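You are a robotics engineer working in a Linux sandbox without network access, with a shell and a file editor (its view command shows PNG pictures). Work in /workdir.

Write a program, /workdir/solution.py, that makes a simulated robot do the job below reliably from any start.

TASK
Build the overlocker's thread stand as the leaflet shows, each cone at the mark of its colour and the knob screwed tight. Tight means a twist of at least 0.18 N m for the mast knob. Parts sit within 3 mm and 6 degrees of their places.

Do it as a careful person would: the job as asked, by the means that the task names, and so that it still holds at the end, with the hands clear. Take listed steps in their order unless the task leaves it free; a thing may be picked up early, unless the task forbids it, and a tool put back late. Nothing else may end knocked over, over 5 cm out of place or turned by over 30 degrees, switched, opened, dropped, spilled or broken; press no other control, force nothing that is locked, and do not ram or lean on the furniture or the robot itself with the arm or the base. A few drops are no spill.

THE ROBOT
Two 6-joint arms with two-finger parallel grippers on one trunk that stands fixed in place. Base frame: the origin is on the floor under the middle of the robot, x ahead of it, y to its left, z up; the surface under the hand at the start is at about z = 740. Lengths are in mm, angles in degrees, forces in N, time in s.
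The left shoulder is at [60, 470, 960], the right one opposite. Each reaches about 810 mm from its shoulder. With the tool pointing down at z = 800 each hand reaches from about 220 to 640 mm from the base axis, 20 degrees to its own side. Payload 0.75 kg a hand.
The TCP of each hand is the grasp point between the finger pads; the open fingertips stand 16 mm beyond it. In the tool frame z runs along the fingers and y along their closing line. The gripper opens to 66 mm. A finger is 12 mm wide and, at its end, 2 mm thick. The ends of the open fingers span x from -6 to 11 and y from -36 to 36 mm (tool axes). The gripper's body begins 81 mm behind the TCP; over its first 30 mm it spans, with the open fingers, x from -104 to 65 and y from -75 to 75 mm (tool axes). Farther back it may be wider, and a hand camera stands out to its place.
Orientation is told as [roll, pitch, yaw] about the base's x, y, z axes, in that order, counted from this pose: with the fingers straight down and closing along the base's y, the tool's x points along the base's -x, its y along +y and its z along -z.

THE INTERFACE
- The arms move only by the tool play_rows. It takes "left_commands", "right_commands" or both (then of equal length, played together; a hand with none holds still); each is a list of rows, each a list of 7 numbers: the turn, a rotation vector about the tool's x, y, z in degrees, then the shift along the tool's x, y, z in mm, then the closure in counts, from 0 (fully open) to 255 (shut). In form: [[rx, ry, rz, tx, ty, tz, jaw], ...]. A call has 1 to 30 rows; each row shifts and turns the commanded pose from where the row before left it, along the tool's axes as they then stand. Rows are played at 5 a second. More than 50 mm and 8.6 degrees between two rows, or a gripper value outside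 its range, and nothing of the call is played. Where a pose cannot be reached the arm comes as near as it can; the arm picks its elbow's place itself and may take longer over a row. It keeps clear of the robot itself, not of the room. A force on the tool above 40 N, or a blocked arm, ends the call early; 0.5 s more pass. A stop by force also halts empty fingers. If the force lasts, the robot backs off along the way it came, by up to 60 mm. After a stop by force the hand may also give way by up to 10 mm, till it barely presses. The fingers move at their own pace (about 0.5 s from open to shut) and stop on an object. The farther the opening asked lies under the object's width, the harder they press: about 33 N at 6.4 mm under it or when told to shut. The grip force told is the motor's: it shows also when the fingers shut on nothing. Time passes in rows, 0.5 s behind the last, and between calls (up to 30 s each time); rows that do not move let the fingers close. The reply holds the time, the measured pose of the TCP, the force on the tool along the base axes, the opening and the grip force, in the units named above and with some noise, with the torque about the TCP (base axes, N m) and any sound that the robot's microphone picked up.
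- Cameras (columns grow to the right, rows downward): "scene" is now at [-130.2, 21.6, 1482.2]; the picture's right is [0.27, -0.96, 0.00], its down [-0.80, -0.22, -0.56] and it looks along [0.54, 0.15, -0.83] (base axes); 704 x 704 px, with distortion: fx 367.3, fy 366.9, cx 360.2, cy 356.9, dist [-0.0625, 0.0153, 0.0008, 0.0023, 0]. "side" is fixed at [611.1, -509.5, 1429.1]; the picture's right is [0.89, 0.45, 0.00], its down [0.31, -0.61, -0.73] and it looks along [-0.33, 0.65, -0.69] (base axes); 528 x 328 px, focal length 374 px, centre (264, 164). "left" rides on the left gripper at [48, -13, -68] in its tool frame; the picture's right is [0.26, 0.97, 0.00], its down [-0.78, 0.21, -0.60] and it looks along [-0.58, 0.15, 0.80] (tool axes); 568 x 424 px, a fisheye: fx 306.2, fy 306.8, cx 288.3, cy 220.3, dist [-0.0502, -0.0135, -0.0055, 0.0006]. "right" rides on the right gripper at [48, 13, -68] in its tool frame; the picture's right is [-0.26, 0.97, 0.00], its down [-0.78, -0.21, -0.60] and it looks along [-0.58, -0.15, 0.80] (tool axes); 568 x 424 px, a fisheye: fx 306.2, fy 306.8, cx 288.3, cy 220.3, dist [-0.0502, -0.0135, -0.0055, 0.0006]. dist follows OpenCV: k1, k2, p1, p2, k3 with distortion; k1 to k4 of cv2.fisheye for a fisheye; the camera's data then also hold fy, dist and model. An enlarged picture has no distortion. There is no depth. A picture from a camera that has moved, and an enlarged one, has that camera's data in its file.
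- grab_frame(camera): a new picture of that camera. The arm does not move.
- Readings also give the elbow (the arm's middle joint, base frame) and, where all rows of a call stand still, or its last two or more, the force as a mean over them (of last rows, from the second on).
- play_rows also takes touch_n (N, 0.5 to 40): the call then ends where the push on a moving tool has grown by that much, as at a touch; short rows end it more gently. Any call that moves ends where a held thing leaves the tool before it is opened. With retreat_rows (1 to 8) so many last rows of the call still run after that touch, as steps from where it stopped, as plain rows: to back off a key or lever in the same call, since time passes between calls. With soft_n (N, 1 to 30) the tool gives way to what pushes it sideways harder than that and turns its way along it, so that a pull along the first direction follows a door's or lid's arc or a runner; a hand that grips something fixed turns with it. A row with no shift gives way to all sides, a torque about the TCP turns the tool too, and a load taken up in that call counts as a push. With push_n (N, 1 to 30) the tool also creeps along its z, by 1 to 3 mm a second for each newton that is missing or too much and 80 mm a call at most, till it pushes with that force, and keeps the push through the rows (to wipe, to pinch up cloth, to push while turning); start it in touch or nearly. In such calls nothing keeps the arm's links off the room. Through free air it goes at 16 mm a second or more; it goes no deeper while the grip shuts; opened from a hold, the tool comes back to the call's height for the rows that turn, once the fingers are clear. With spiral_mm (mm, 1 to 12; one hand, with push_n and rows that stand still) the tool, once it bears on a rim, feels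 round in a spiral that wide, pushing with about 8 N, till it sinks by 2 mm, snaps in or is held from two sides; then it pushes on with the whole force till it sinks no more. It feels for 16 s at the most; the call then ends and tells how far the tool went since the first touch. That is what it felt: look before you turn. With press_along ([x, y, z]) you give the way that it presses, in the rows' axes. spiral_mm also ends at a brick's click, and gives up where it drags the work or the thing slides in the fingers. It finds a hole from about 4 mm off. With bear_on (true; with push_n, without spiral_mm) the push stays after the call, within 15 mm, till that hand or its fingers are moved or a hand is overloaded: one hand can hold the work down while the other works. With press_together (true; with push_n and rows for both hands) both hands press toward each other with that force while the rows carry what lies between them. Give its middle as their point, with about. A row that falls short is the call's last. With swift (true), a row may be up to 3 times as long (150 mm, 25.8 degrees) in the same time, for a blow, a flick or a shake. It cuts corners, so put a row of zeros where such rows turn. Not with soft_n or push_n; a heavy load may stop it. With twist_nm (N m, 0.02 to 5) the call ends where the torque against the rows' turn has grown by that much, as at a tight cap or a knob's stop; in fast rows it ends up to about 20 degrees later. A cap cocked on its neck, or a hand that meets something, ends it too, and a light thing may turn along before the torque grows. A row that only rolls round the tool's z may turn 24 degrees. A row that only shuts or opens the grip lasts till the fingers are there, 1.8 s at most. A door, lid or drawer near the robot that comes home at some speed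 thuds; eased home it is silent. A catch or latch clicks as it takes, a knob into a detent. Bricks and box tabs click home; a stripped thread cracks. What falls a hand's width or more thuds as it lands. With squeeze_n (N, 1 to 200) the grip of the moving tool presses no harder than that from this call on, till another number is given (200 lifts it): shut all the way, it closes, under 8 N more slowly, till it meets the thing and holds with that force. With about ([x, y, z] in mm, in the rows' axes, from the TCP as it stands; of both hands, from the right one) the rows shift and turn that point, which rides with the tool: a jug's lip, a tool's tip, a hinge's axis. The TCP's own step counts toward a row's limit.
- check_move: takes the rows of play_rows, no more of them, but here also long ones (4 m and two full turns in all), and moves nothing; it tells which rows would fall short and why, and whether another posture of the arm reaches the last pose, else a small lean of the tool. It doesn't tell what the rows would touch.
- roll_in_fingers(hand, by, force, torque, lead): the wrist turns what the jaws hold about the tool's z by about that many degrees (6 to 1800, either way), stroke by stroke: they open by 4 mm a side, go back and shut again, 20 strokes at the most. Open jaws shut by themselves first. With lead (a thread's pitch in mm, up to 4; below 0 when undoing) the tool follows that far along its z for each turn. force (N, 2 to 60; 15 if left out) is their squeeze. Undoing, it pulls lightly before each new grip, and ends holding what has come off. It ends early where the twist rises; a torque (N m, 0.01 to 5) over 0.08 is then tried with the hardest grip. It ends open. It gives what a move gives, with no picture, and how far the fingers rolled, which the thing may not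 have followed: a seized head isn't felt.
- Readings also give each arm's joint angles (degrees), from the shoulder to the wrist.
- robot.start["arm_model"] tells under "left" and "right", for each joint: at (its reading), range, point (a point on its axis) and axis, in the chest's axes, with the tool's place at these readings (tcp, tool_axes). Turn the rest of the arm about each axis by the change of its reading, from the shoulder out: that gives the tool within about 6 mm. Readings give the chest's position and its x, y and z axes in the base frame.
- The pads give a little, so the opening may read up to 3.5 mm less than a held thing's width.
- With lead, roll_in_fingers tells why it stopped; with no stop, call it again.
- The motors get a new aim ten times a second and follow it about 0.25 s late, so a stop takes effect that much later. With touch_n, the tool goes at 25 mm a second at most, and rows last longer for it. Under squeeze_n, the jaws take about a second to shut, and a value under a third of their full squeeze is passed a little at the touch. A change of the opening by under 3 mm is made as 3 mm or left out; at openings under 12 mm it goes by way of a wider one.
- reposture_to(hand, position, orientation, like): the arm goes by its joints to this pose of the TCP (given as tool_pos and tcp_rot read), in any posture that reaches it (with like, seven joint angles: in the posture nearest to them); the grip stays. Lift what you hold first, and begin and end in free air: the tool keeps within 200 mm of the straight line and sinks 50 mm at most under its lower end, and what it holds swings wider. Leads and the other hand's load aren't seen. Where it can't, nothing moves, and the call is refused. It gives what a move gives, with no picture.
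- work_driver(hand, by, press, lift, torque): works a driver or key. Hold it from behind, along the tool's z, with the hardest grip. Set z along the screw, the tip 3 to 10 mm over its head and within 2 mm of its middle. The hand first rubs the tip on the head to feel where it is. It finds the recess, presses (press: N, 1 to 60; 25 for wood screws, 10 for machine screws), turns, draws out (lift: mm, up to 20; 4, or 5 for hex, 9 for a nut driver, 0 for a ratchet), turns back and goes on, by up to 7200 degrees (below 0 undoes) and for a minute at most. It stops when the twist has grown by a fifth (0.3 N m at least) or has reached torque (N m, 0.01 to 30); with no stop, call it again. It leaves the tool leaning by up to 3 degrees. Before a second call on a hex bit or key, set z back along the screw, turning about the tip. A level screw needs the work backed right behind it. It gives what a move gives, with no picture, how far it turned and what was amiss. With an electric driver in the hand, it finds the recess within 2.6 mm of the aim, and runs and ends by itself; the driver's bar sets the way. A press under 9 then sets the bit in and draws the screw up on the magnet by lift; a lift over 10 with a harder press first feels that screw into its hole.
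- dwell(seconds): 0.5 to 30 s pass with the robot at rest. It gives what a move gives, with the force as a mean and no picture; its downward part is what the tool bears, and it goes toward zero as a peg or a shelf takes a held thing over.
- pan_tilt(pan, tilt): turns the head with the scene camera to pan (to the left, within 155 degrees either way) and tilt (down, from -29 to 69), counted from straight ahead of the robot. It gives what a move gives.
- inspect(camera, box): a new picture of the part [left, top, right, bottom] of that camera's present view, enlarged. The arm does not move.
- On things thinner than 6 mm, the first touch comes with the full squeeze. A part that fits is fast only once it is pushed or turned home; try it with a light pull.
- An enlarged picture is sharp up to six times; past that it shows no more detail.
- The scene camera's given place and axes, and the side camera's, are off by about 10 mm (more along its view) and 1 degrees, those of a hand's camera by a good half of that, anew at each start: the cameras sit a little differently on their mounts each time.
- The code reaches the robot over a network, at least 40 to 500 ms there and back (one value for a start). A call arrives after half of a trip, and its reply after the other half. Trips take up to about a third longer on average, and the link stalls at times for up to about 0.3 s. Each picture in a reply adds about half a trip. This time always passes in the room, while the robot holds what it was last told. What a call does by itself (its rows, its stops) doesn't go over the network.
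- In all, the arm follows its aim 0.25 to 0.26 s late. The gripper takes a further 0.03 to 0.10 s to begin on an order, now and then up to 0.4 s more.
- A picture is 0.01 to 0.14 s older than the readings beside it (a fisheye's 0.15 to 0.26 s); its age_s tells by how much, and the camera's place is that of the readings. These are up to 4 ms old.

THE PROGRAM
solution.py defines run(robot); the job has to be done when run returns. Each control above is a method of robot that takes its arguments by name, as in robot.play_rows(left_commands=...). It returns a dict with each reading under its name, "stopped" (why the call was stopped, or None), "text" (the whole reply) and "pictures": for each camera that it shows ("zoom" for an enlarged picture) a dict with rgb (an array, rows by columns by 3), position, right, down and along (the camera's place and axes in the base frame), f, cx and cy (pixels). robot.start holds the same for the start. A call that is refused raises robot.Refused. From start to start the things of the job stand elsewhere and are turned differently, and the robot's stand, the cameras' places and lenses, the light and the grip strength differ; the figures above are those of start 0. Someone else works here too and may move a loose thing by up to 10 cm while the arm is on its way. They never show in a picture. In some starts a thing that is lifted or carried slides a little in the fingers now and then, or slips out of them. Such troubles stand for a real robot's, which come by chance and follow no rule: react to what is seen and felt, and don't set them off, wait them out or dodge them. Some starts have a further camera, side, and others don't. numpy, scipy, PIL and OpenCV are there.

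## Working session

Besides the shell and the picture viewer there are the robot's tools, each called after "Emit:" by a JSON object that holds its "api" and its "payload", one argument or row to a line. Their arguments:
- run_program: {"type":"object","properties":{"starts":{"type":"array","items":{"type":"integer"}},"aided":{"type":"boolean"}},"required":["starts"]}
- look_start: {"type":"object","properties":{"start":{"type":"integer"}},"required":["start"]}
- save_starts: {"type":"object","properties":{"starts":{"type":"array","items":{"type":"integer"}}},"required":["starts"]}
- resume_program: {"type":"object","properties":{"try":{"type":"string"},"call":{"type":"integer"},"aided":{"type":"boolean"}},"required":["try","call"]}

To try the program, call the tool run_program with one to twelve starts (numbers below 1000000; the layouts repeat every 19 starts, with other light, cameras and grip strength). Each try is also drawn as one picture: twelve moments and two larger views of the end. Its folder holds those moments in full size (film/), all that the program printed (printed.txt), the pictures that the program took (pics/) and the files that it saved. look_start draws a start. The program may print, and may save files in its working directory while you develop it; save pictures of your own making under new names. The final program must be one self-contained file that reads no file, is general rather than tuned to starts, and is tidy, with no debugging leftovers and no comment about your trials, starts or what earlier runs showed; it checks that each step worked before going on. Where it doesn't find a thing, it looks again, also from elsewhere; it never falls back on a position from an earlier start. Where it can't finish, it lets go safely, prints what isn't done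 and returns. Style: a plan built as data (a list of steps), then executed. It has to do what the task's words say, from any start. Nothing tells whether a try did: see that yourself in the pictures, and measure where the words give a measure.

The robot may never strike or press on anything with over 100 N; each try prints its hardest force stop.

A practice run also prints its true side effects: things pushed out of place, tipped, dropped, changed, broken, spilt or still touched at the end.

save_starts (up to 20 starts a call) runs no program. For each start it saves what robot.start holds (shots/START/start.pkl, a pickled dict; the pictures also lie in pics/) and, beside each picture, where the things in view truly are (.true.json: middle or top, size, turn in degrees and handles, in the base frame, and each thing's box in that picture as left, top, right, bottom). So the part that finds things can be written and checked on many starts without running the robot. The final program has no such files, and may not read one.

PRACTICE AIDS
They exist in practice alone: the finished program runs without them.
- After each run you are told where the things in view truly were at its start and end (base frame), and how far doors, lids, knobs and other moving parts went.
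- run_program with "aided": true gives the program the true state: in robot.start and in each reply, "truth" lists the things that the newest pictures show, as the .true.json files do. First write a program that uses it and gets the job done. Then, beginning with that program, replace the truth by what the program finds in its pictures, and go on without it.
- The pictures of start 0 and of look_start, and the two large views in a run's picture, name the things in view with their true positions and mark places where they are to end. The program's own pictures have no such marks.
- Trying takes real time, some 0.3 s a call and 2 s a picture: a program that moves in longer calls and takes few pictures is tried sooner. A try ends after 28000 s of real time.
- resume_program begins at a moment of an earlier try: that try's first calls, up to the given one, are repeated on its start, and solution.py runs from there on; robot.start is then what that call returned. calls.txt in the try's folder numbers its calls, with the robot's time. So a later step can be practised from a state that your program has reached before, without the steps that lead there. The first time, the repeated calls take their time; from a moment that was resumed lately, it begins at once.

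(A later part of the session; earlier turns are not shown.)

```bash
cd /workdir; cat src/j_job.py src/i_handling.py
```

```text
# ---------------------------------------------------------------- the job

@dataclass
class Step:
    """A part goes down by depth to its place: y along the stand, and z over its base."""

    kind: Kind
    y: float
    z: float
    depth: float
    test: float = 8.0


def plan_for(colours):
    """The leaflet's steps, for the colours of the marks at the spindles."""
    return ([Step(PADS, y, 0, SPINDLE_TOP) for y in SPINDLES]
            + [Step(INSERTS, y, PAD.height, SPINDLE_TOP - PAD.height) for y in SPINDLES]
            + [Step(CONES[colour], y, PAD.height, SPINDLE_TOP - PAD.height) for y, colour in zip(SPINDLES, colours)]
            + [Step(MASTS, 0, 0, SOCKET_TOP), Step(BARS, 0, 190, 23, 17), Step(KNOBS, 0, 202, 11, 5.5)])


class Fitter(Handler):
    """Carries out the steps of the plan."""

    def place(self, step):
        return self.scene.stand @ shift((0, step.y, step.z))

    def choose(self, step):
        """The part for a step, and the arm, the grip and the stopover for its next leg."""
        loose = [part for part in self.scene.parts if part.kind is step.kind and not part.placed]
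        for part in sorted(loose, key=lambda part: size(part.middle - self.arms[0].shoulder)):
            leg = self.plan(part, self.place(step), step.depth + 14)
            if leg:
                return part, *leg
        raise Setback(f"no way to carry the {step.kind.name}")

    def advance(self, step):
        """Takes the step's part one leg on; True once it is in its place."""
        self.cell.survey()
        part, arm, grip, via = self.choose(step)
        if not self.pick(arm, part, grip):
            return False
        self.lift(arm, step)
        if via is not None:
            self.set_down(arm, via)
            return False
        self.mate(arm, lambda: self.place(step), step.depth, step.test)
        if step.kind is KNOBS:
            self.screw(arm)
        else:
            self.seat(arm, self.lined_up(arm, self.place(step)))
        self.release(arm)
        return self.confirm(part, step, arm)

    def lift(self, arm, step):
        """Lifts the load off the table, or out of its place."""
        foot = (inv(self.place(step)) @ arm.T @ arm.load.held)[:3, 3]
        rise = step.depth + 14 - foot[2] if size(foot[:2]) < 20 else min(35, OVERHEAD - arm.T[2, 3])
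        if rise > 0:
            self.carry(arm, shift(rise * Z) @ arm.T, 12, free=False)

    def screw(self, arm):
        """Turns the knob down its thread until it is tight."""
        for _ in range(5):
            reply = self.cell.robot.roll_in_fingers(hand=arm.side, by=1080, force=15, torque=0.3, lead=1.0)
            arm.read(reply)
            arm.forget_aim()
            print({k: v for k, v in reply.items() if k == "text" or not k.startswith(("left", "right", "pic", "truth", "chest", "head"))})
            if reply["stopped"]:
                return

    def confirm(self, part, step, arm=None):
        """Looks, if need be from several sides, whether the part sits in its place."""
        cell, tried = self.cell, []
        for _ in range(3):
            arm = arm or cell.look_at(at(self.place(step), part.shape.middle), 240, tried)
            if arm:
                arm.rest()
                view = cell.picture(arm)
                cell.sight_stand(arm, view)
                cell.mask(arm, view, part)
                seen = fit([view], part.shape.outline, self.place(step), (2, 2, 2, 2, 2, 3), 10, noise=0.7)
                off = gap(self.place(step), seen.T)
                part.sure = 2 * (seen.good(0.6) and looks_like(view, cell.whites[arm], part.kind, seen.T))
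                part.placed = part.sure > 0 and size(off[3:]) < 3 and size(off[:3]) < 5
                if part.sure:
                    part.T = self.place(step) if part.placed else seen.T
                if part.placed:
                    break
            arm = None
        return part.placed

    def recover(self, step):
        """Frees the hands after a setback; True if the step's part has come to sit in its place."""
        for arm in self.arms:
            arm.rest()
            if self.holds(arm):
                self.lift(arm, step)
                self.put_away(arm)
            elif arm.T[2, 3] < OVERHEAD + step.z:
                arm.rest(max(arm.opening, min(OPEN, arm.width + 12)), 2)
                self.withdraw(arm)
        lost = [part for part in self.scene.known() if part.kind is step.kind and not part.sure]
        return any(size((part.T - self.place(step))[:2, 3]) < 20 and self.confirm(part, step) for part in lost)

    def perform(self, step):
        for _ in range(12):
            try:
                if self.advance(step):
                    return
            except Setback as setback:
                print(f"{step.kind.name}: {setback}")
                if self.recover(step):
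                    return
        raise Setback(f"the {step.kind.name} could not be fitted")
# ---------------------------------------------------------------- handling the parts

BACK = 70.0
FINGERTIPS = np.array([3.5, 0, 12])


@dataclass
class Hold:
    """A way for a hand to be on a part: the tool's pose in the part's frame."""

    cost: float
    grip: np.ndarray = None


def opening_for(kind, grip, taking):
    return min(OPEN, kind.width(inv(grip)) + (18 if taking else 10))


def best_hold(scene, arm, part, T, grip, rise, taking=False):
    """The best turn of a grip about the axis of a part at T, from where it is to go up by rise."""
    gripper, things = gripper_balls(opening_for(part.kind, grip, taking)), scene.things(part)
    steps = [shift(-back * Z) for back in (0, 12, 24, 45, BACK)[:5 if taking else 3]]
    options = []
    for turn in part.kind.turns:
        turned_grip = pose(rot(turn * Z)) @ grip
        tool = T @ turned_grip
        if tool[2, 2] < 0.05 and abs(tool[2, 1]) < 0.45:
            poses = [tool @ step for step in steps] + [shift(share * rise * Z) @ tool for share in (0.2, 0.5, 1)]
            qs = [arm.ik(poses[k]) for k in (0, len(steps) - 1, -1)]
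            if all(q is not None for q in qs) and np.ptp(qs, axis=0).max() < 60:
                options.append((max(strain(arm, q) for q in qs) + 3 * abs(tool[2, 1]), turned_grip, poses))
    best = Hold(np.inf)
    for cost, turned_grip, poses in sorted(options, key=lambda option: option[0]):
        if cost + 14 / FAR >= best.cost:
            break
        balls = np.array([np.c_[at(each, gripper[:, :3]), gripper[:, 3]] for each in poses])
        free = room(balls, things).min()
        if free > 2 and cost + 14 / free < best.cost and room(balls[0], scene.ground()) > (-5 if part.holder else 0.2):
            best = Hold(cost + 14 / free, turned_grip)
    return best


def carry_plan(scene, arms, part, T, goal, rise):
    """The cost, the arm and the grip by which a part at T best gets to the goal in one go; or None."""
    plans = []
    for arm, (rank, grip) in product(arms, enumerate(part.kind.grips)):
        cost = 0.15 * rank
        if not plans or cost < min(plans, key=lambda plan: plan[0])[0]:
            take = best_hold(scene, arm, part, T, grip, 35, True)
            if take.grip is not None:
                cost += take.cost + best_hold(scene, arm, part, goal, grip, rise).cost
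                if cost < np.inf:
                    plans.append((cost, arm, take.grip))
    return min(plans, key=lambda plan: plan[0], default=None)


def free_spots(scene, part, near):
    """Places on the bare board or table with room for a part, the handiest first."""
    radius = part.shape.half.max()
    spots = at(scene.stand, grid(np.arange(-195, 150, 15), span(520, 15), (0,)))
    spots[:, 2] = ground_level(scene, spots)
    rims = spots[:, None] + (radius + 2) * ring(12)
    spots = spots[(np.ptp(ground_level(scene, rims), axis=1) == 0) & on_table(scene, spots)
                  & (spots[:, 2] < scene.stand[2, 3] - 5)]
    column = np.c_[np.outer((5, 25, 60, 90), Z), np.full(4, radius)]
    free = room(np.c_[spots, np.zeros(len(spots))][:, None] + column, scene.things(part))
    return spots[free > 12][np.argsort(near(spots[free > 12]) + 300 / free[free > 12])]


class Handler:
    """Takes parts up, carries them, and puts them down or into their places."""

    def __init__(self, cell):
        self.cell, self.scene, self.arms = cell, cell.scene, cell.arms

    def plan(self, part, goal, rise):
        """The arm and the grip for the next leg, and its end if that is not the goal; empty if none will do."""
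        scene = self.scene
        direct = carry_plan(scene, self.arms, part, part.T, goal, rise)
        best = (direct[0], *direct[1:], None) if direct else (np.inf,)
        if best[0] > 9:
            for via in self.stopovers(part, goal):
                second = carry_plan(scene, self.arms, part, via, goal, rise)
                first = second and carry_plan(scene, self.arms, part, part.T, via, 35)
                if first and max(first[0], second[0]) + 3 < best[0]:
                    best = (max(first[0], second[0]) + 3, *first[1:], via)
                    if best[0] < 11:
                        break
        return best[1:]

    def stopovers(self, part, goal):
        """Poses in which a part may be put down on its way, to be taken anew."""
        giver, taker = [min(self.arms, key=lambda arm: size(point - arm.shoulder)) for point in (part.middle, goal[:3, 3])]

        def near(spots):
            reaches = [np.linalg.norm((spots - arm.shoulder)[:, :2], axis=1) for arm in (giver, taker)]
            return np.maximum(np.max(reaches, axis=0), 420) + 0.1 * np.linalg.norm(spots - part.middle, axis=1)

        chosen = []
        for spot in free_spots(self.scene, part, near):
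            if all(size(spot - other) > 35 for other in chosen) and len(chosen) < 8:
                chosen.append(spot)
                inward = rot(heading(taker.shoulder - spot) * Z)
                for lean in part.kind.leans[:1 + (angle(part.T[:3, 2], Z) > 45)]:
                    yield laid(self.scene, part.shape, inward @ rot(lean * Y), spot)

    def pick(self, arm, part, grip):
        """Takes a part up; False if it turns out to lie otherwise than planned."""
        cell, kind = self.cell, part.kind
        planned = part.T @ grip
        cell.move(arm, arm.ik(planned @ shift(-BACK * Z), strict=False), OPEN)
        arm.rest()
        cell.observe(arm, part)
        tool = part.T @ grip
        change = gap(planned, tool)
        if not all(each.sure for each in self.scene.parts) or size(change[:3]) > 7 or size(change[3:]) > 6:
            return False
        self.carry(arm, tool @ shift(-14 * Z), 20, opening_for(kind, grip, True))
        arm.settle(tool @ shift(-10 * Z), 1.5, 2, slack=2)
        self.carry(arm, tool, 5)
        if arm.settle(tool, 1.5, 2) > 4:
            raise Setback(f"the fingers did not get round the {kind.name}")
        arm.rest(0, 3, squeeze_n=kind.squeeze)
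        held = inv(arm.T) @ part.T
        if not 0.7 * kind.width(held) < arm.width < kind.width(held) + 4:
            part.sure = 0
            raise Setback(f"the fingers missed the {kind.name}")
        between_fingers = at(held, at(grip, FINGERTIPS)[2] * Z)
        if isinstance(part.shape, Prism):
            face = held[:3, np.abs(held[1, :3]).argmax()]
            held = turned(held, swing(face, np.sign(face[1]) * Y), between_fingers)
        part.holder, part.held, arm.load = arm, shift(-between_fingers[1] * Y) @ held, part
        return True

    def carry(self, arm, tool, step, opening=None, free=True):
        """Moves the tool straight; only a move through free air tells of the joints' friction."""
        if arm.slide(tool, step, opening, learn=free):
            raise Setback(f"the {arm.side} arm was stopped")

    def holds(self, arm):
        """Whether the arm still has its load; if not, the part counts as lost."""
        part = arm.load
        if part and arm.width < 0.6 * part.kind.width(part.held):
            self.let_go(arm)
            part.sure = 0
        return arm.load is not None

    def let_go(self, arm):
        part = arm.load
        part.T, part.holder, arm.load = arm.T @ part.held, None, None

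    def measure(self, arm):
        """Measures how the part sits in the hand, and improves the calibration on the stand."""
        cell, part = self.cell, arm.load
        view = cell.picture(arm)
        cell.mask(arm, view, part)
        tool, shape = arm.T, part.kind.outline_in_hand(part.held, arm.width)
        pivot, expected = tool @ shift(FINGERTIPS), tool @ part.held
        seen = fit([view], shape, expected, (0.7, 0.7, 0.7, 1.5, 0.7, 1.5), 10, pivot, 0.7)
        sightings = [(merit(seen) + 0.06, seen)]
        for turn, slid in [(0, 2)] + [(turn, 11) for turn in both(10, 20, 32)]:
            guess = turned(expected, rot(turn * tool[:3, 1]), pivot[:3, 3])
            shifts = grid(span(slid, 1), (0,), span(slid, 1)) @ tool[:3, :3].T
            guess = best_shift(view, shape, guess, shifts, 2.5).T
            seen = fit([view], shape, guess, (2, 6, 2, 3, 1, 3), 12, pivot, 0.7)
            sightings.append((merit(seen) - 0.005 * size(gap(inv(pivot) @ expected, inv(pivot) @ seen.T)), seen))
            if max(belief for belief, _ in sightings) > 0.66:
                break
        belief, seen = max(sightings, key=lambda sighting: sighting[0])
        if belief < 0.4 or not self.holds(arm):
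            raise Setback(f"the {part.kind.name} does not show in the hand")
        part.held = inv(tool) @ seen.T
        cell.sight_stand(arm, view)

    def lined_up(self, arm, goal):
        """The tool's pose that has the part at the goal, with the least turn."""
        part = arm.load
        now = arm.T @ part.held
        R = swing(now[:3, 2], goal[:3, 2]) @ now[:3, :3]
        if isinstance(part.shape, Prism):
            period = 360 / len(part.kind.turns)
            R = rot(-wrap(heading(goal[:3, :3].T @ R[:, 0]), period) * goal[:3, 2]) @ R
        return pose(R, goal[:3, 3]) @ inv(part.held)

    def hover(self, arm, place, rise):
        """Carries the part to rise over its place, and measures it there."""
        part = arm.load
        for _ in range(3):
            held = part.held
            hold = best_hold(self.scene, arm, part, place(), inv(held), rise)
            if hold.grip is None:
                raise Setback(f"the {part.kind.name} sits badly in the hand")
            self.cell.move(arm, arm.ik(shift(rise * Z) @ place() @ hold.grip))
            arm.rest()
            self.measure(arm)
            if size(gap(held, part.held)[:3]) < 6:
                return

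    def set_down(self, arm, T):
        """Puts the part down on the table in this pose."""
        local = inv(self.scene.stand) @ T
        self.hover(arm, lambda: self.scene.stand @ local, 35)
        self.seat(arm, self.lined_up(arm, self.scene.stand @ local))
        self.release(arm)

    def put_away(self, arm):
        """Puts the part back where it lay, or on a free spot, if need be turned as it now is."""
        part = arm.load
        now = arm.T @ part.held
        spots = [part.T, *self.stopovers(part, now)]
        spots += [laid(self.scene, part.shape, now[:3, :3], at(T, part.shape.middle)) for T in spots]
        for T in spots:
            if best_hold(self.scene, arm, part, T, inv(part.held), 35).grip is not None:
                with suppress(Setback):
                    return self.set_down(arm, T)
                if not self.holds(arm):
                    return
        raise Setback(f"there is no place to put the {part.kind.name} down")

    def seat(self, arm, tool):
        """Lowers the load, the last of the way slowly, until it bears on what is under it."""
        if arm.T[2, 3] > tool[2, 3] + 12:
            self.carry(arm, shift(8 * Z) @ tool, 12)
        self.carry(arm, shift(-1.5 * Z) @ tool, 4, free=False)

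    def release(self, arm):
        part = arm.load
        arm.rest(opening_for(part.kind, inv(part.held), False), 2)
        self.let_go(arm)
        self.withdraw(arm)

    def withdraw(self, arm):
        tool = arm.T
        for back, step in ((20, 8), (BACK, 25), (45, 25)):
            if arm.ik(tool @ shift(-back * Z)) is not None and gap(tool, arm.T)[5] > 10 - back:
                arm.slide(tool @ shift(-back * Z), step, learn=False)

    def mate(self, arm, place, depth, test):
        """Lowers the part test mm into its place, which is depth deep, trying anew where it catches."""
        part = arm.load
        self.hover(arm, place, depth + 14)
        for offset in [np.zeros(3)] * 2 + list(1.3 * ring(6)[[0, 3, 1, 4, 2, 5]]) + list(2.4 * ring(6)):
            tool = shift(offset) @ self.lined_up(arm, place())
            self.carry(arm, shift((depth + 7) * Z) @ tool, 6)
            self.carry(arm, shift((depth + 4) * Z) @ tool, 6)
            arm.settle(shift((depth + 3) * Z) @ tool, 0.8, 3, part.held[:3, 3], slack=3)
            self.carry(arm, shift((depth - test) * Z) @ tool, 3, free=False)
            self.measure(arm)
            if (inv(place()) @ arm.T @ part.held)[2, 3] < depth - test + 3:
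                return
            self.carry(arm, shift((depth + 12) * Z) @ self.lined_up(arm, place()), 8, free=False)
            arm.rest()
            self.measure(arm)
        raise Setback(f"the {part.kind.name} does not go in")
```

View /workdir/runs/011_start9/pics/210_zoom.png

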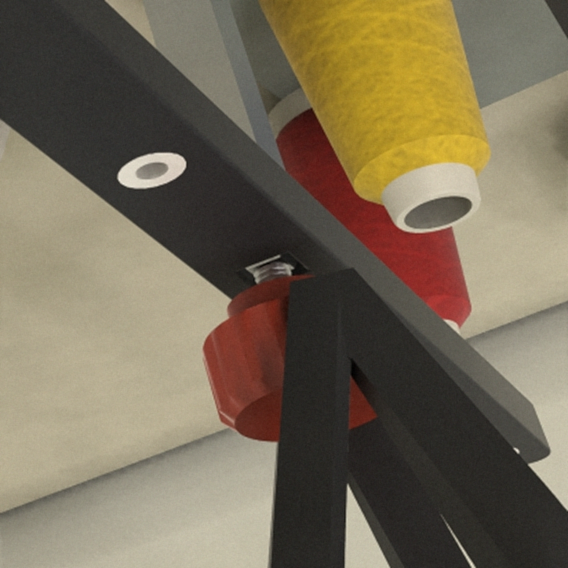

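```bash
cd /workdir; cat src/a_geom.py src/b_vision.py src/c_shapes.py
```

```text
"""Builds the overlocker's thread stand: pads, inserts, cones, mast, guide bar, knob.

Lengths are in mm, angles in degrees, poses are 4 x 4 matrices. The arms and cameras are
first calibrated on the stand itself; every part is then measured by fitting its outline
to the edges in the pictures, on the table, in the hand and in its place.
"""
from collections import defaultdict
from contextlib import suppress
from dataclasses import dataclass
from functools import cached_property
from itertools import product

import cv2
import numpy as np

X, Y, Z = np.eye(3)


# ---------------------------------------------------------------- geometry

def unit(v):
    v = np.asarray(v, float)
    return v / np.maximum(np.linalg.norm(v, axis=-1, keepdims=True), 1e-12)


def size(v):
    return float(np.linalg.norm(v))


def rot(v):
    """The rotation matrix of a rotation vector."""
    return cv2.Rodrigues(np.radians(np.asarray(v, float)))[0]


def rotvec(R):
    v = np.array([R[2, 1] - R[1, 2], R[0, 2] - R[2, 0], R[1, 0] - R[0, 1]]) / 2
    turn = np.arctan2(size(v), (R[0, 0] + R[1, 1] + R[2, 2] - 1) / 2)
    if turn > 3:
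        return np.degrees(cv2.Rodrigues(np.ascontiguousarray(R))[0].ravel())
    return np.degrees(turn) * unit(v)


def angle(a, b):
    return float(np.degrees(np.arccos(np.clip(unit(a) @ unit(b), -1, 1))))


def swing(a, b):
    """The least rotation that takes the direction a to b."""
    return rot(unit(np.cross(a, b) + 1e-9 * X) * angle(a, b))


def wrap(a, period=360):
    return (a + period / 2) % period - period / 2


def heading(v):
    return float(np.degrees(np.arctan2(v[1], v[0])))


def level(direction):
    """The level unit vector with this heading."""
    return rot(direction * Z)[:, 0]


def pose(R=np.eye(3), p=(0, 0, 0)):
    T = np.eye(4)
    T[:3, :3], T[:3, 3] = R, p
    return T


def shift(p):
    return pose(p=p)


def inv(T):
    return pose(T[:3, :3].T, -T[:3, :3].T @ T[:3, 3])


def at(T, points):
    return np.asarray(points, float) @ T[:3, :3].T + T[:3, 3]


def nudge(x):
    """The pose of six numbers: a rotation vector and a shift."""
    return pose(rot(x[:3]), x[3:])


def gap(A, B):
    """The six numbers that take the pose A to B, in A's axes."""
    D = inv(A) @ B
    return np.r_[rotvec(D[:3, :3]), D[:3, 3]]


def between(A, B, share):
    return A @ nudge(gap(A, B) * share)


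def turned(T, R, centre):
    """The pose T turned by R about a point."""
    return pose(R, centre - R @ centre) @ T


def jacobian(function, x, step=0.01):
    value = function(x)
    return value, np.array([function(x + step * e) - value for e in np.eye(len(x))]).T / step


def grid(*axes):
    return np.array(list(product(*axes)), float)


def span(reach, step):
    return np.arange(-reach, reach + step / 2, step)


# ---------------------------------------------------------------- pictures

BRIGHT, DARK, ANY = np.full(3, 1 / 3), np.full(3, -1 / 3), np.zeros(3)


class View:
    """A picture with its lens, its camera's pose and what hides things in it."""

    def __init__(self, picture, correction=np.eye(4)):
        self.rgb = cv2.GaussianBlur(np.asarray(picture["rgb"], np.float32), (0, 0), 0.7)
        self.height, self.width = self.rgb.shape[:2]
        axes = np.array([picture["right"], picture["down"], picture["along"]], float).T
        self.told = pose(rot(rotvec(axes)), picture["position"])
        self.T = correction @ self.told
        self.f = np.array([picture["f"], picture.get("fy", picture["f"])], float)
        self.centre = np.array([picture["cx"], picture["cy"]], float) - 0.5
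        self.k = np.array(picture.get("dist", np.zeros(5)), float)
        self.fisheye = picture.get("model") == "fisheye"
        self.grain = max(0.4, float(np.median(np.abs(self.rgb[::4, 2:] - self.rgb[::4, :-2]))) / 2)
        self.softened = {}
        self.uncover()

    @property
    def eye(self):
        return self.T[:3, 3]

    def project(self, points):
        x, y, z = np.moveaxis(at(inv(self.T), points), -1, 0)
        k = self.k
        if self.fisheye:
            r = np.maximum(np.hypot(x, y), 1e-9)
            t = np.minimum(np.arctan2(r, z), 1.4)
            gain = t * np.polyval([*k[::-1], 1], t * t) / r
            u, v = x * gain, y * gain
        else:
            x, y = np.clip([x, y] / np.maximum(z, 1e-3), -4, 4)
            r2 = x * x + y * y
            gain = 1 + r2 * (k[0] + r2 * (k[1] + r2 * k[4]))
            u = x * gain + 2 * k[2] * x * y + k[3] * (r2 + 2 * x * x)
            v = y * gain + 2 * k[3] * x * y + k[2] * (r2 + 2 * y * y)
        return np.stack([u, v], -1) * self.f + self.centre

    def on_level(self, pixels, z):
        """Where the rays through these pixels meet the level z."""
        flat = (np.asarray(pixels, float).reshape(-1, 1, 2) - self.centre) / self.f
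        undistort = cv2.fisheye.undistortPoints if self.fisheye else cv2.undistortPoints
        rays = np.c_[undistort(flat, np.eye(3), self.k)[:, 0], np.ones(len(flat))] @ self.T[:3, :3].T
        return self.eye + rays * (z - self.eye[2]) / np.minimum(rays[:, 2:], -1e-3)

    def scale(self, point):
        """Pixels to the millimetre at a point."""
        return self.f[0] / size(point - self.eye)

    def sample(self, pixels, image=None):
        """The picture's values at a row or a grid of pixels."""
        places = np.asarray(pixels, np.float32)
        values = cv2.remap(self.rgb if image is None else image, places if places.ndim == 3 else places[None],
                           None, cv2.INTER_LINEAR, borderMode=cv2.BORDER_REPLICATE)
        return values if places.ndim == 3 else values[0]

    def soft(self, blur):
        if blur not in self.softened:
            self.softened[blur] = cv2.GaussianBlur(self.rgb, (0, 0), blur)
        return self.softened[blur]

    def silhouette(self, points, margin=0):
        mask = np.zeros(self.depth.shape, np.uint8)
        points = points[at(inv(self.T), points)[:, 2] > 5]
        if len(points):
            hull = cv2.convexHull(self.project(points).round().astype(np.int32))
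            cv2.polylines(cv2.fillConvexPoly(mask, hull, 1), [hull], True, 1, 2 * margin + 1)
        return mask > 0

    def uncover(self):
        self.depth = np.full((self.height, self.width), np.inf, np.float32)
        if self.fisheye:
            v, u = np.ogrid[:self.height, :self.width]
            self.depth[np.hypot(u - self.centre[0], v - self.centre[1]) > 0.96 * self.f[0]] = 0

    def cover(self, points, distance=None, margin=3):
        """Notes that the hull of these points hides what lies behind it."""
        mask = self.silhouette(points, margin)
        distance = size(points.mean(0) - self.eye) if distance is None else distance
        self.depth[mask] = np.minimum(self.depth[mask], distance)

    def shows(self, points, margin=3):
        pixels = self.project(points)
        inner = np.clip(pixels, margin, [self.width - 1 - margin, self.height - 1 - margin])
        depth = self.depth[inner[..., 1].astype(int), inner[..., 0].astype(int)]
        return (pixels == inner).all(-1) & (np.linalg.norm(points - self.eye, axis=-1) < depth)

    def normals(self, points, tangents):
        """Where outline points lie in the picture, and the direction to their left there."""
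        pixels = self.project(points)
        along = unit(self.project(points + 0.2 * tangents) - pixels)
        return pixels, np.stack([along[..., 1], -along[..., 0]], -1)

    def edges(self, pixels, normals, contrast, reach):
        """The offset of the best edge within reach along each normal, and how far to trust it."""
        step = max(0.5, reach / 20)
        offsets = np.arange(-reach - 2 * step, reach + 2.1 * step, step)
        across = pixels[:, None] + normals[:, None] * offsets[None, :, None]
        along = normals[:, None, ::-1] * [1.2, -1.2]
        profile = sum(self.sample(across + k * along) for k in (-1, 0, 1)) / 3
        response = strength((profile[:, 2:] - profile[:, :-2]) / (2 * step), contrast[:, None])
        before, here, after = response[:, :-2], response[:, 1:-1], response[:, 2:]
        offsets = offsets[2:-2]
        merit = np.sqrt(np.maximum(here, 0)) * np.exp(-0.5 * (offsets / reach) ** 2)
        merit *= (here >= before) & (here >= after)
        best = np.arange(len(pixels)), merit.argmax(1)
        bend = np.minimum(before[best] - 2 * here[best] + after[best], -1e-6)
        exact = offsets[best[1]] + step * np.clip(0.5 * (before[best] - after[best]) / bend, -1, 1)
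        return exact, np.clip((here[best] / self.grain - 2) / 6, 0, 1) * (merit[best] > 0)


def strength(slope, contrast):
    """How strongly a change of colour has the expected contrast, or any if none is expected."""
    return np.where(contrast.any(-1), (slope * contrast).sum(-1), np.linalg.norm(slope, axis=-1) / 1.7)


# An outline is an array with a row for each point: its place, its tangent, and the weights
# of red, green and blue by which the picture is brighter to its left than to its right.

def outline(points, tangents, contrast):
    return np.c_[points, np.broadcast_to(tangents, points.shape), np.broadcast_to(contrast, points.shape)]


def line(a, b, count, contrast=ANY, margin=0.1):
    a, b = np.array(a, float), np.array(b, float)
    shares = np.linspace(margin, 1 - margin, count)[:, None]
    return outline(a + (b - a) * shares, unit(b - a), contrast)


def ring(count, start=0, sweep=360):
    a = np.radians(start + sweep * (np.arange(count) + 0.5) / max(count, 1))
    return np.c_[np.cos(a), np.sin(a), np.zeros(count)]


def arc(centre, radius, count, contrast=ANY, start=0, sweep=360):
    radial = ring(count, start, sweep)
    return outline(np.asarray(centre) + radius * radial, np.cross(Z, radial), contrast)


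def rectangle(centre, half, counts, contrast=ANY, radius=0, corner_count=0):
    """A level rectangle with round corners; counts are the points along its x and y sides."""
    pieces = []
    for quarter, signs in enumerate([(1, 1), (-1, 1), (-1, -1), (1, -1)]):
        corner = centre + np.r_[np.multiply(signs, np.subtract(half, radius)), 0]
        side = quarter % 2
        start = corner + radius * level(90 * quarter + 90)
        end = start + 2 * (half[side] - radius) * level(90 * quarter + 180)
        pieces += [line(start, end, counts[side], contrast),
                   arc(corner, radius, corner_count, contrast, 90 * quarter, 90)]
    return np.vstack(pieces)


def flanks(eye, centre, lower, upper, count, contrast=ANY):
    """The two silhouette lines of an upright frustum between two (height, radius) pairs."""
    (z0, r0), (z1, r1) = lower, upper
    e = eye - centre
    cosine = (r0 + (r1 - r0) * (e[2] - z0) / (z1 - z0)) / max(size(e[:2]), 1e-6)
    if abs(cosine) >= 0.98:
        return np.zeros((0, 9))
    pieces = []
    for sign in (1, -1):
        radial = level(heading(e) + sign * np.degrees(np.arccos(cosine)))
        ends = [centre + r0 * radial + z0 * Z, centre + r1 * radial + z1 * Z]
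        pieces.append(line(*ends[::sign], count, contrast))
    return np.vstack(pieces)


@dataclass
class Fit:
    T: np.ndarray
    score: float = 0.0
    count: int = 0
    information: np.ndarray = None

    def good(self, score=0.55, count=20):
        return self.score >= score and self.count >= count


def fit(views, shape, T, spread, reach, pivot=None, noise=0.5):
    """Moves a thing from the pose T until its outline lies on the edges in the views.

    shape gives the outline for an eye in the thing's own frame. spread is how far the pose
    may be off (three turns, three shifts) in the axes of pivot, by default the thing's own.
    Edges are sought within reach pixels at first, and then ever nearer.
    """
    pivot = T if pivot is None else pivot
    local = inv(pivot) @ T
    prior = np.diag(1 / np.square(spread))
    x, information, score, count = np.zeros(6), np.zeros((6, 6)), 0.0, 0
    for reach in np.geomspace(reach, 4 * noise, 3 + int(2.5 * np.log(max(1, reach / 4 / noise)))):
        now, matches = pivot @ nudge(x) @ local, []
        for view in views:
            rows = shape(at(inv(now), view.eye))
            rows = rows[view.shows(at(now, rows[:, :3]))]
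            if len(rows):
                pixels, normals = view.normals(at(now, rows[:, :3]), rows[:, 3:6] @ now[:3, :3].T)
                offsets, weight = view.edges(pixels, normals, rows[:, 6:], reach)
                matches.append((view, rows[:, :3], pixels + normals * offsets[:, None], normals, weight))
        if not matches:
            return Fit(T)
        weight = np.concatenate([match[4] for match in matches])

        def misses(x):
            moved = pivot @ nudge(x) @ local
            return np.concatenate([((view.project(at(moved, points)) - pixels) * normals).sum(1)
                                   for view, points, pixels, normals, _ in matches])

        miss, J = jacobian(misses, x)
        for _ in range(4):
            trust = weight / (1 + (4 * miss / reach) ** 2) / (reach / 2) ** 2
            information = J.T @ (J * trust[:, None])
            step = -np.linalg.solve(information + prior, J.T @ (trust * miss) + prior @ x)
            x, miss = x + step, miss + J @ step
        score, count = float(np.mean((np.abs(miss) < 2.5 * noise) & (weight > 0.1))), len(miss)
    return Fit(pivot @ nudge(x) @ local, score, count, information)


def best_shift(view, shape, T, shifts, blur=1.5):
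    """Of the pose T moved by each of the shifts, the one whose outline meets most edges."""
    rows = shape(at(inv(T), view.eye))
    if not len(rows):
        return Fit(T)
    points = at(T, rows[:, :3])
    normals = blur * view.normals(points, rows[:, 3:6] @ T[:3, :3].T)[1]
    points = points + shifts[:, None]
    pixels, shown = view.project(points), view.shows(points)
    slope = view.sample(pixels + normals, view.soft(blur)) - view.sample(pixels - normals, view.soft(blur))
    merit = np.where(shown, np.tanh(strength(slope, rows[:, 6:]) / 16), 0.15).mean(1)
    best = merit.argmax()
    return Fit(shift(shifts[best]) @ T, float(merit[best]), int(shown[best].sum()))


# ---------------------------------------------------------------- shapes

def box_distance(beyond):
    return np.linalg.norm(np.maximum(beyond, 0), axis=-1) + np.minimum(beyond.max(-1), 0)


class Lathe:
    """A round part. Its profile runs from foot to top as (height, radius, contrast of the face above)."""

    def __init__(self, foot, profile, bores):
        self.levels = np.array([row[:2] for row in profile], float)
        self.paints = [foot] + [row[2] for row in profile]
        self.bores = bores
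        self.height, self.radius = self.levels.max(0)
        rise, growth = np.diff(self.levels, axis=0).T
        self.slopes = np.vstack([[0, -1], unit(np.c_[rise, -growth]), [0, 1]])
        heights = np.linspace(0, self.height, int(self.height / 9) + 2)
        self.hull = np.vstack([r * ring(24) + z * Z for z, r in self.levels])
        self.skin = np.vstack([self.radius_at(z) * ring(24) + z * Z for z in heights])
        self.middle, self.half = self.height / 2 * Z, np.array([self.radius, self.radius, self.height / 2])

    def radius_at(self, z):
        return np.interp(z, *self.levels.T)

    def distance(self, points):
        r, z = np.hypot(points[..., 0], points[..., 1]), points[..., 2]
        return box_distance(np.stack([r - self.radius_at(z), np.abs(z - self.height / 2) - self.height / 2], -1))

    def outline(self, eye):
        pieces = []
        for k, (z, r) in enumerate(self.levels):
            rows = arc(z * Z, r, int(r * 1.5) + 12)
            sight = unit(eye - rows[:, :3])
            radial = np.cross(rows[:, 3:6], Z)
            below, above = [((a * radial + b * Z) * sight).sum(1) for a, b in self.slopes[k:k + 2]]
            rows[:, 6:] = np.outer(above > 0, self.paints[k + 1]) - np.outer(below > 0, self.paints[k])
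            crease = (above > 0) & (below > 0)
            keep = (np.maximum(above, below) > 0.03) & (~crease | rows[:, 6:].any(1))
            pieces.append(rows[keep])
        for lower, upper, paint in zip(self.levels, self.levels[1:], self.paints[1:]):
            if upper[0] - lower[0] > 10:
                pieces.append(flanks(eye, np.zeros(3), lower, upper, int((upper[0] - lower[0]) / 4), paint))
        for z, facing, (radius, contrast) in zip((0, self.height), (-1, 1), self.bores):
            if radius and facing * unit(eye - z * Z)[2] > 0.2:
                pieces.append(arc(z * Z, radius, int(radius) + 12, facing * contrast))
        return np.vstack(pieces)


class Prism:
    """A thing made of boxes (centre, half sizes), with the outline of its details."""

    def __init__(self, boxes, paint=ANY, details=None):
        self.boxes, self.paint, self.details = np.array(boxes, float), paint, details
        corners = np.vstack([centre + half * grid(*[(-1, 1)] * 3) for centre, half in self.boxes])
        self.middle, self.half = (corners.max(0) + corners.min(0)) / 2, np.ptp(corners, axis=0) / 2
        self.height = corners[:, 2].max()

    @cached_property
    def skin(self):
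        return np.vstack([centre + grid(*[np.linspace(-h, h, int(h / 4) + 2) for h in half])
                          for centre, half in self.boxes])

    @property
    def hull(self):
        return self.skin

    def distance(self, points):
        return np.min([box_distance(np.abs(points - centre) - half) for centre, half in self.boxes], axis=0)

    def outline(self, eye):
        return np.vstack([box_outline(eye, *self.boxes[0], self.paint), self.details(eye)])


def box_outline(eye, centre, half, paint=ANY):
    """A box's silhouette, and its creases too where no contrast is expected."""
    pieces = [np.zeros((0, 9))]
    faces = [sign * axis for axis in np.eye(3) for sign in (1, -1)]
    facing = [unit(eye - centre - half * face) @ face for face in faces]
    for (a, seen), (b, other) in product(zip(faces, facing), repeat=2):
        if a @ b == 0 and seen > 0 and (other < 0 or 0.15 < other < seen and not paint.any()):
            middle, reach = centre + half * (a + b), half * np.cross(a, b)
            pieces.append(line(middle - reach, middle + reach, int(size(reach) / 5) + 4, paint, 1.5 / (size(reach) + 5)))
    return np.vstack(pieces)


# The stand's frame lies in the middle of its base's top, with the colour marks towards -x.
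STAND_HEIGHT = 763.0
SPINDLES = (123.0, 48.0, -48.0, -123.0)
SPINDLE_TOP, SOCKET_TOP, BOARD_TOP, TABLE_TOP = 70.0, 30.0, -14.0, -23.0
MARKS = grid((-37,), SPINDLES, (0.8,))
BOARD_CENTRE, BOARD_HALF = np.array([-65.0, 0.0, BOARD_TOP]), np.array([160.0, 390.0])
HUES = {"yellow": 48, "green": 122, "red": 0, "blue": 222}
TINTS = {"yellow": np.array([0.5, 0.3, -0.8]), "green": np.array([-0.45, 0.8, -0.35]),
         "red": np.array([0.8, -0.4, -0.4]), "blue": np.array([-0.6, -0.2, 0.8])}

GROUND = Prism([(BOARD_CENTRE - 20 * Z, (*BOARD_HALF, 20)), ((0, 0, TABLE_TOP - 200), (900, 1500, 200)),
                ((0, 0, -7), (47, 162, 7))])
POSTS = Prism([((0, 0, SOCKET_TOP / 2), (11.5, 11.5, SOCKET_TOP / 2))]
              + [((0, y, SPINDLE_TOP / 2), (3, 3, SPINDLE_TOP / 2)) for y in SPINDLES])
RESTS = Prism([((x, y, BOARD_TOP + 5), (16, 6, 5)) for x in (-105, -177) for y in (-70, 70)])
WALL = Prism([((0, 835, 400), (900, 200, 500))])
LEAFLET, LEAFLET_POSE = Prism([((40, 0, 160), (40, 235, 160))]), pose(rot(18 * Y), (115, 0, TABLE_TOP))
PLATFORM = Prism([((-20, 0, 822), (199, 640, 15))])


def stand_outline(eye, colours, bare=SPINDLES):
    """The marks, the socket, the bare spindles and the far edges of the base and the board."""
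    pieces = [rectangle(SOCKET_TOP * Z, (6.4, 6.4), (5, 5), DARK),
              rectangle(SOCKET_TOP * Z, (11.35, 11.35), (4, 4), BRIGHT)]
    pieces += [rectangle(mark, (4.85, 16), (0, 6), TINTS[colour] + DARK, 4.85, 3)
               for mark, colour in zip(MARKS, colours)]
    for y in bare:
        pieces += [flanks(eye, y * Y, (15, 2.95), (SPINDLE_TOP - 3, 2.95), 5),
                   arc(y * Y + (SPINDLE_TOP - 1) * Z, 2.7, 3, ANY, heading(eye - y * Y) + 120, 120)]
    for rim in (rectangle(-0.6 * Z, (46.8, 161.7), (8, 30), BRIGHT, 14.2, 3),
                rectangle(BOARD_CENTRE, BOARD_HALF, (12, 24), np.array([-0.7, -0.3, 0]))):
        inward = np.cross(Z, rim[:, 3:6])
        pieces.append(rim[(unit(eye - rim[:, :3]) * inward).sum(1) > -0.03])
    return np.vstack(pieces)


def cone_shape(tint):
    return Lathe(ANY, [(0, 26.3, ANY), (10, 26.3, tint), (15.5, 28.5, tint), (90, 20, tint), (96, 13.7, ANY),
                       (105, 12.1, BRIGHT)], [(24, ANY), (9.7, DARK)])


def mast_details(eye):
    tenon = box_outline(eye, 195 * Z, np.array([4, 4, 5.0]))
    return np.vstack([*[tenon[np.abs(tenon[:, 5]) > 0.5]] * 2, flanks(eye, np.zeros(3), (202, 2.6), (212, 2.6), 8)])


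def bar_details(eye):
    if eye[2] < 12:
        return np.zeros((0, 9))
    eyelets = [arc(y * Y + 12.3 * Z, r, 10, contrast) for y in SPINDLES for r, contrast in ((5.3, BRIGHT), (2.5, DARK))]
    return np.vstack(eyelets)


PAD = Lathe(ANY, [(0, 26, ANY), (1, 27, ANY), (8, 27, ANY), (9, 26, ANY)], [(3.4, DARK)] * 2)
INSERT = Lathe(ANY, [(0, 21.5, ANY), (38.5, 17.5, ANY), (40, 16.55, BRIGHT)], [(3.55, DARK)] * 2)
KNOB = Lathe(TINTS["red"], [(z, r, TINTS["red"]) for z, r in ((0, 9), (6, 14.6), (18, 14.6), (20, 12.7))],
             [(3, DARK), (0, ANY)])
MAST = Prism([((0, 0, 96), (6, 6, 94)), ((0, 0, 201.5), (4, 4, 11.5))], ANY, mast_details)
BAR = Prism([((0, 0, 6), (10, 135, 6))], DARK, bar_details)

# The gripper, in the tool's frame. A finger's sections are (z, least x, most x, inner y, outer y).
OPEN = 66.0
FINGER = np.array([(16, -1.5, 8.5, 0, 2), (0, -7.5, 12.5, 1.3, 8), (-20, -15.5, 17.5, 3.3, 17.5),
                   (-40, -23.5, 26, 5.5, 25.5), (-50, -26, 29, 6, 28), (-73, -19, 21, 7, 28)])
BODY = np.vstack([np.c_[grid((-7, 9), span(65, 13), (-86,)), np.full(22, 15)],
                  [(53, -13, -81, 13), (53, 13, -81, 13), (34, 0, -85, 10), (-30, 0, -97, 14),
                   (-55, 0, -122, 22), (-86, 0, -116, 32), (-5, 0, -120, 32), (0, 0, -160, 42)]])


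def finger_points(width, side):
    heights = np.linspace(16, -73, 16)
    sections = np.array([np.interp(-heights, -FINGER[:, 0], column) for column in FINGER[:, 1:].T]).T
    return np.vstack([grid(np.linspace(x0, x1, int((x1 - x0) / 9) + 2), side * (width / 2 + np.array(ys)), (z,))
                      for z, (x0, x1, *ys) in zip(heights, sections)])


def gripper_balls(width):
    """The gripper as balls (x, y, z, radius)."""
    fingers = np.vstack([finger_points(width, side) for side in (1, -1)])
    return np.vstack([np.c_[fingers, np.zeros(len(fingers))], BODY])


def finger_outline(width):
    pieces = []
    for side in (1, -1):
        edge = np.array([[14.1, 14.8, -14], [8.5, 0.3, 16], [-1.5, -0.1, 15], [-15.8, 4.0, -24]])
        edge = ((edge + width / 2 * Y) * [1, side, 1])[::side]
        pieces += [line(a, b, count, DARK, margin)
                   for a, b, count, margin in zip(edge, edge[1:], (10, 5, 10), (0.12, 0.25, 0.12))]
    return np.vstack(pieces)
```

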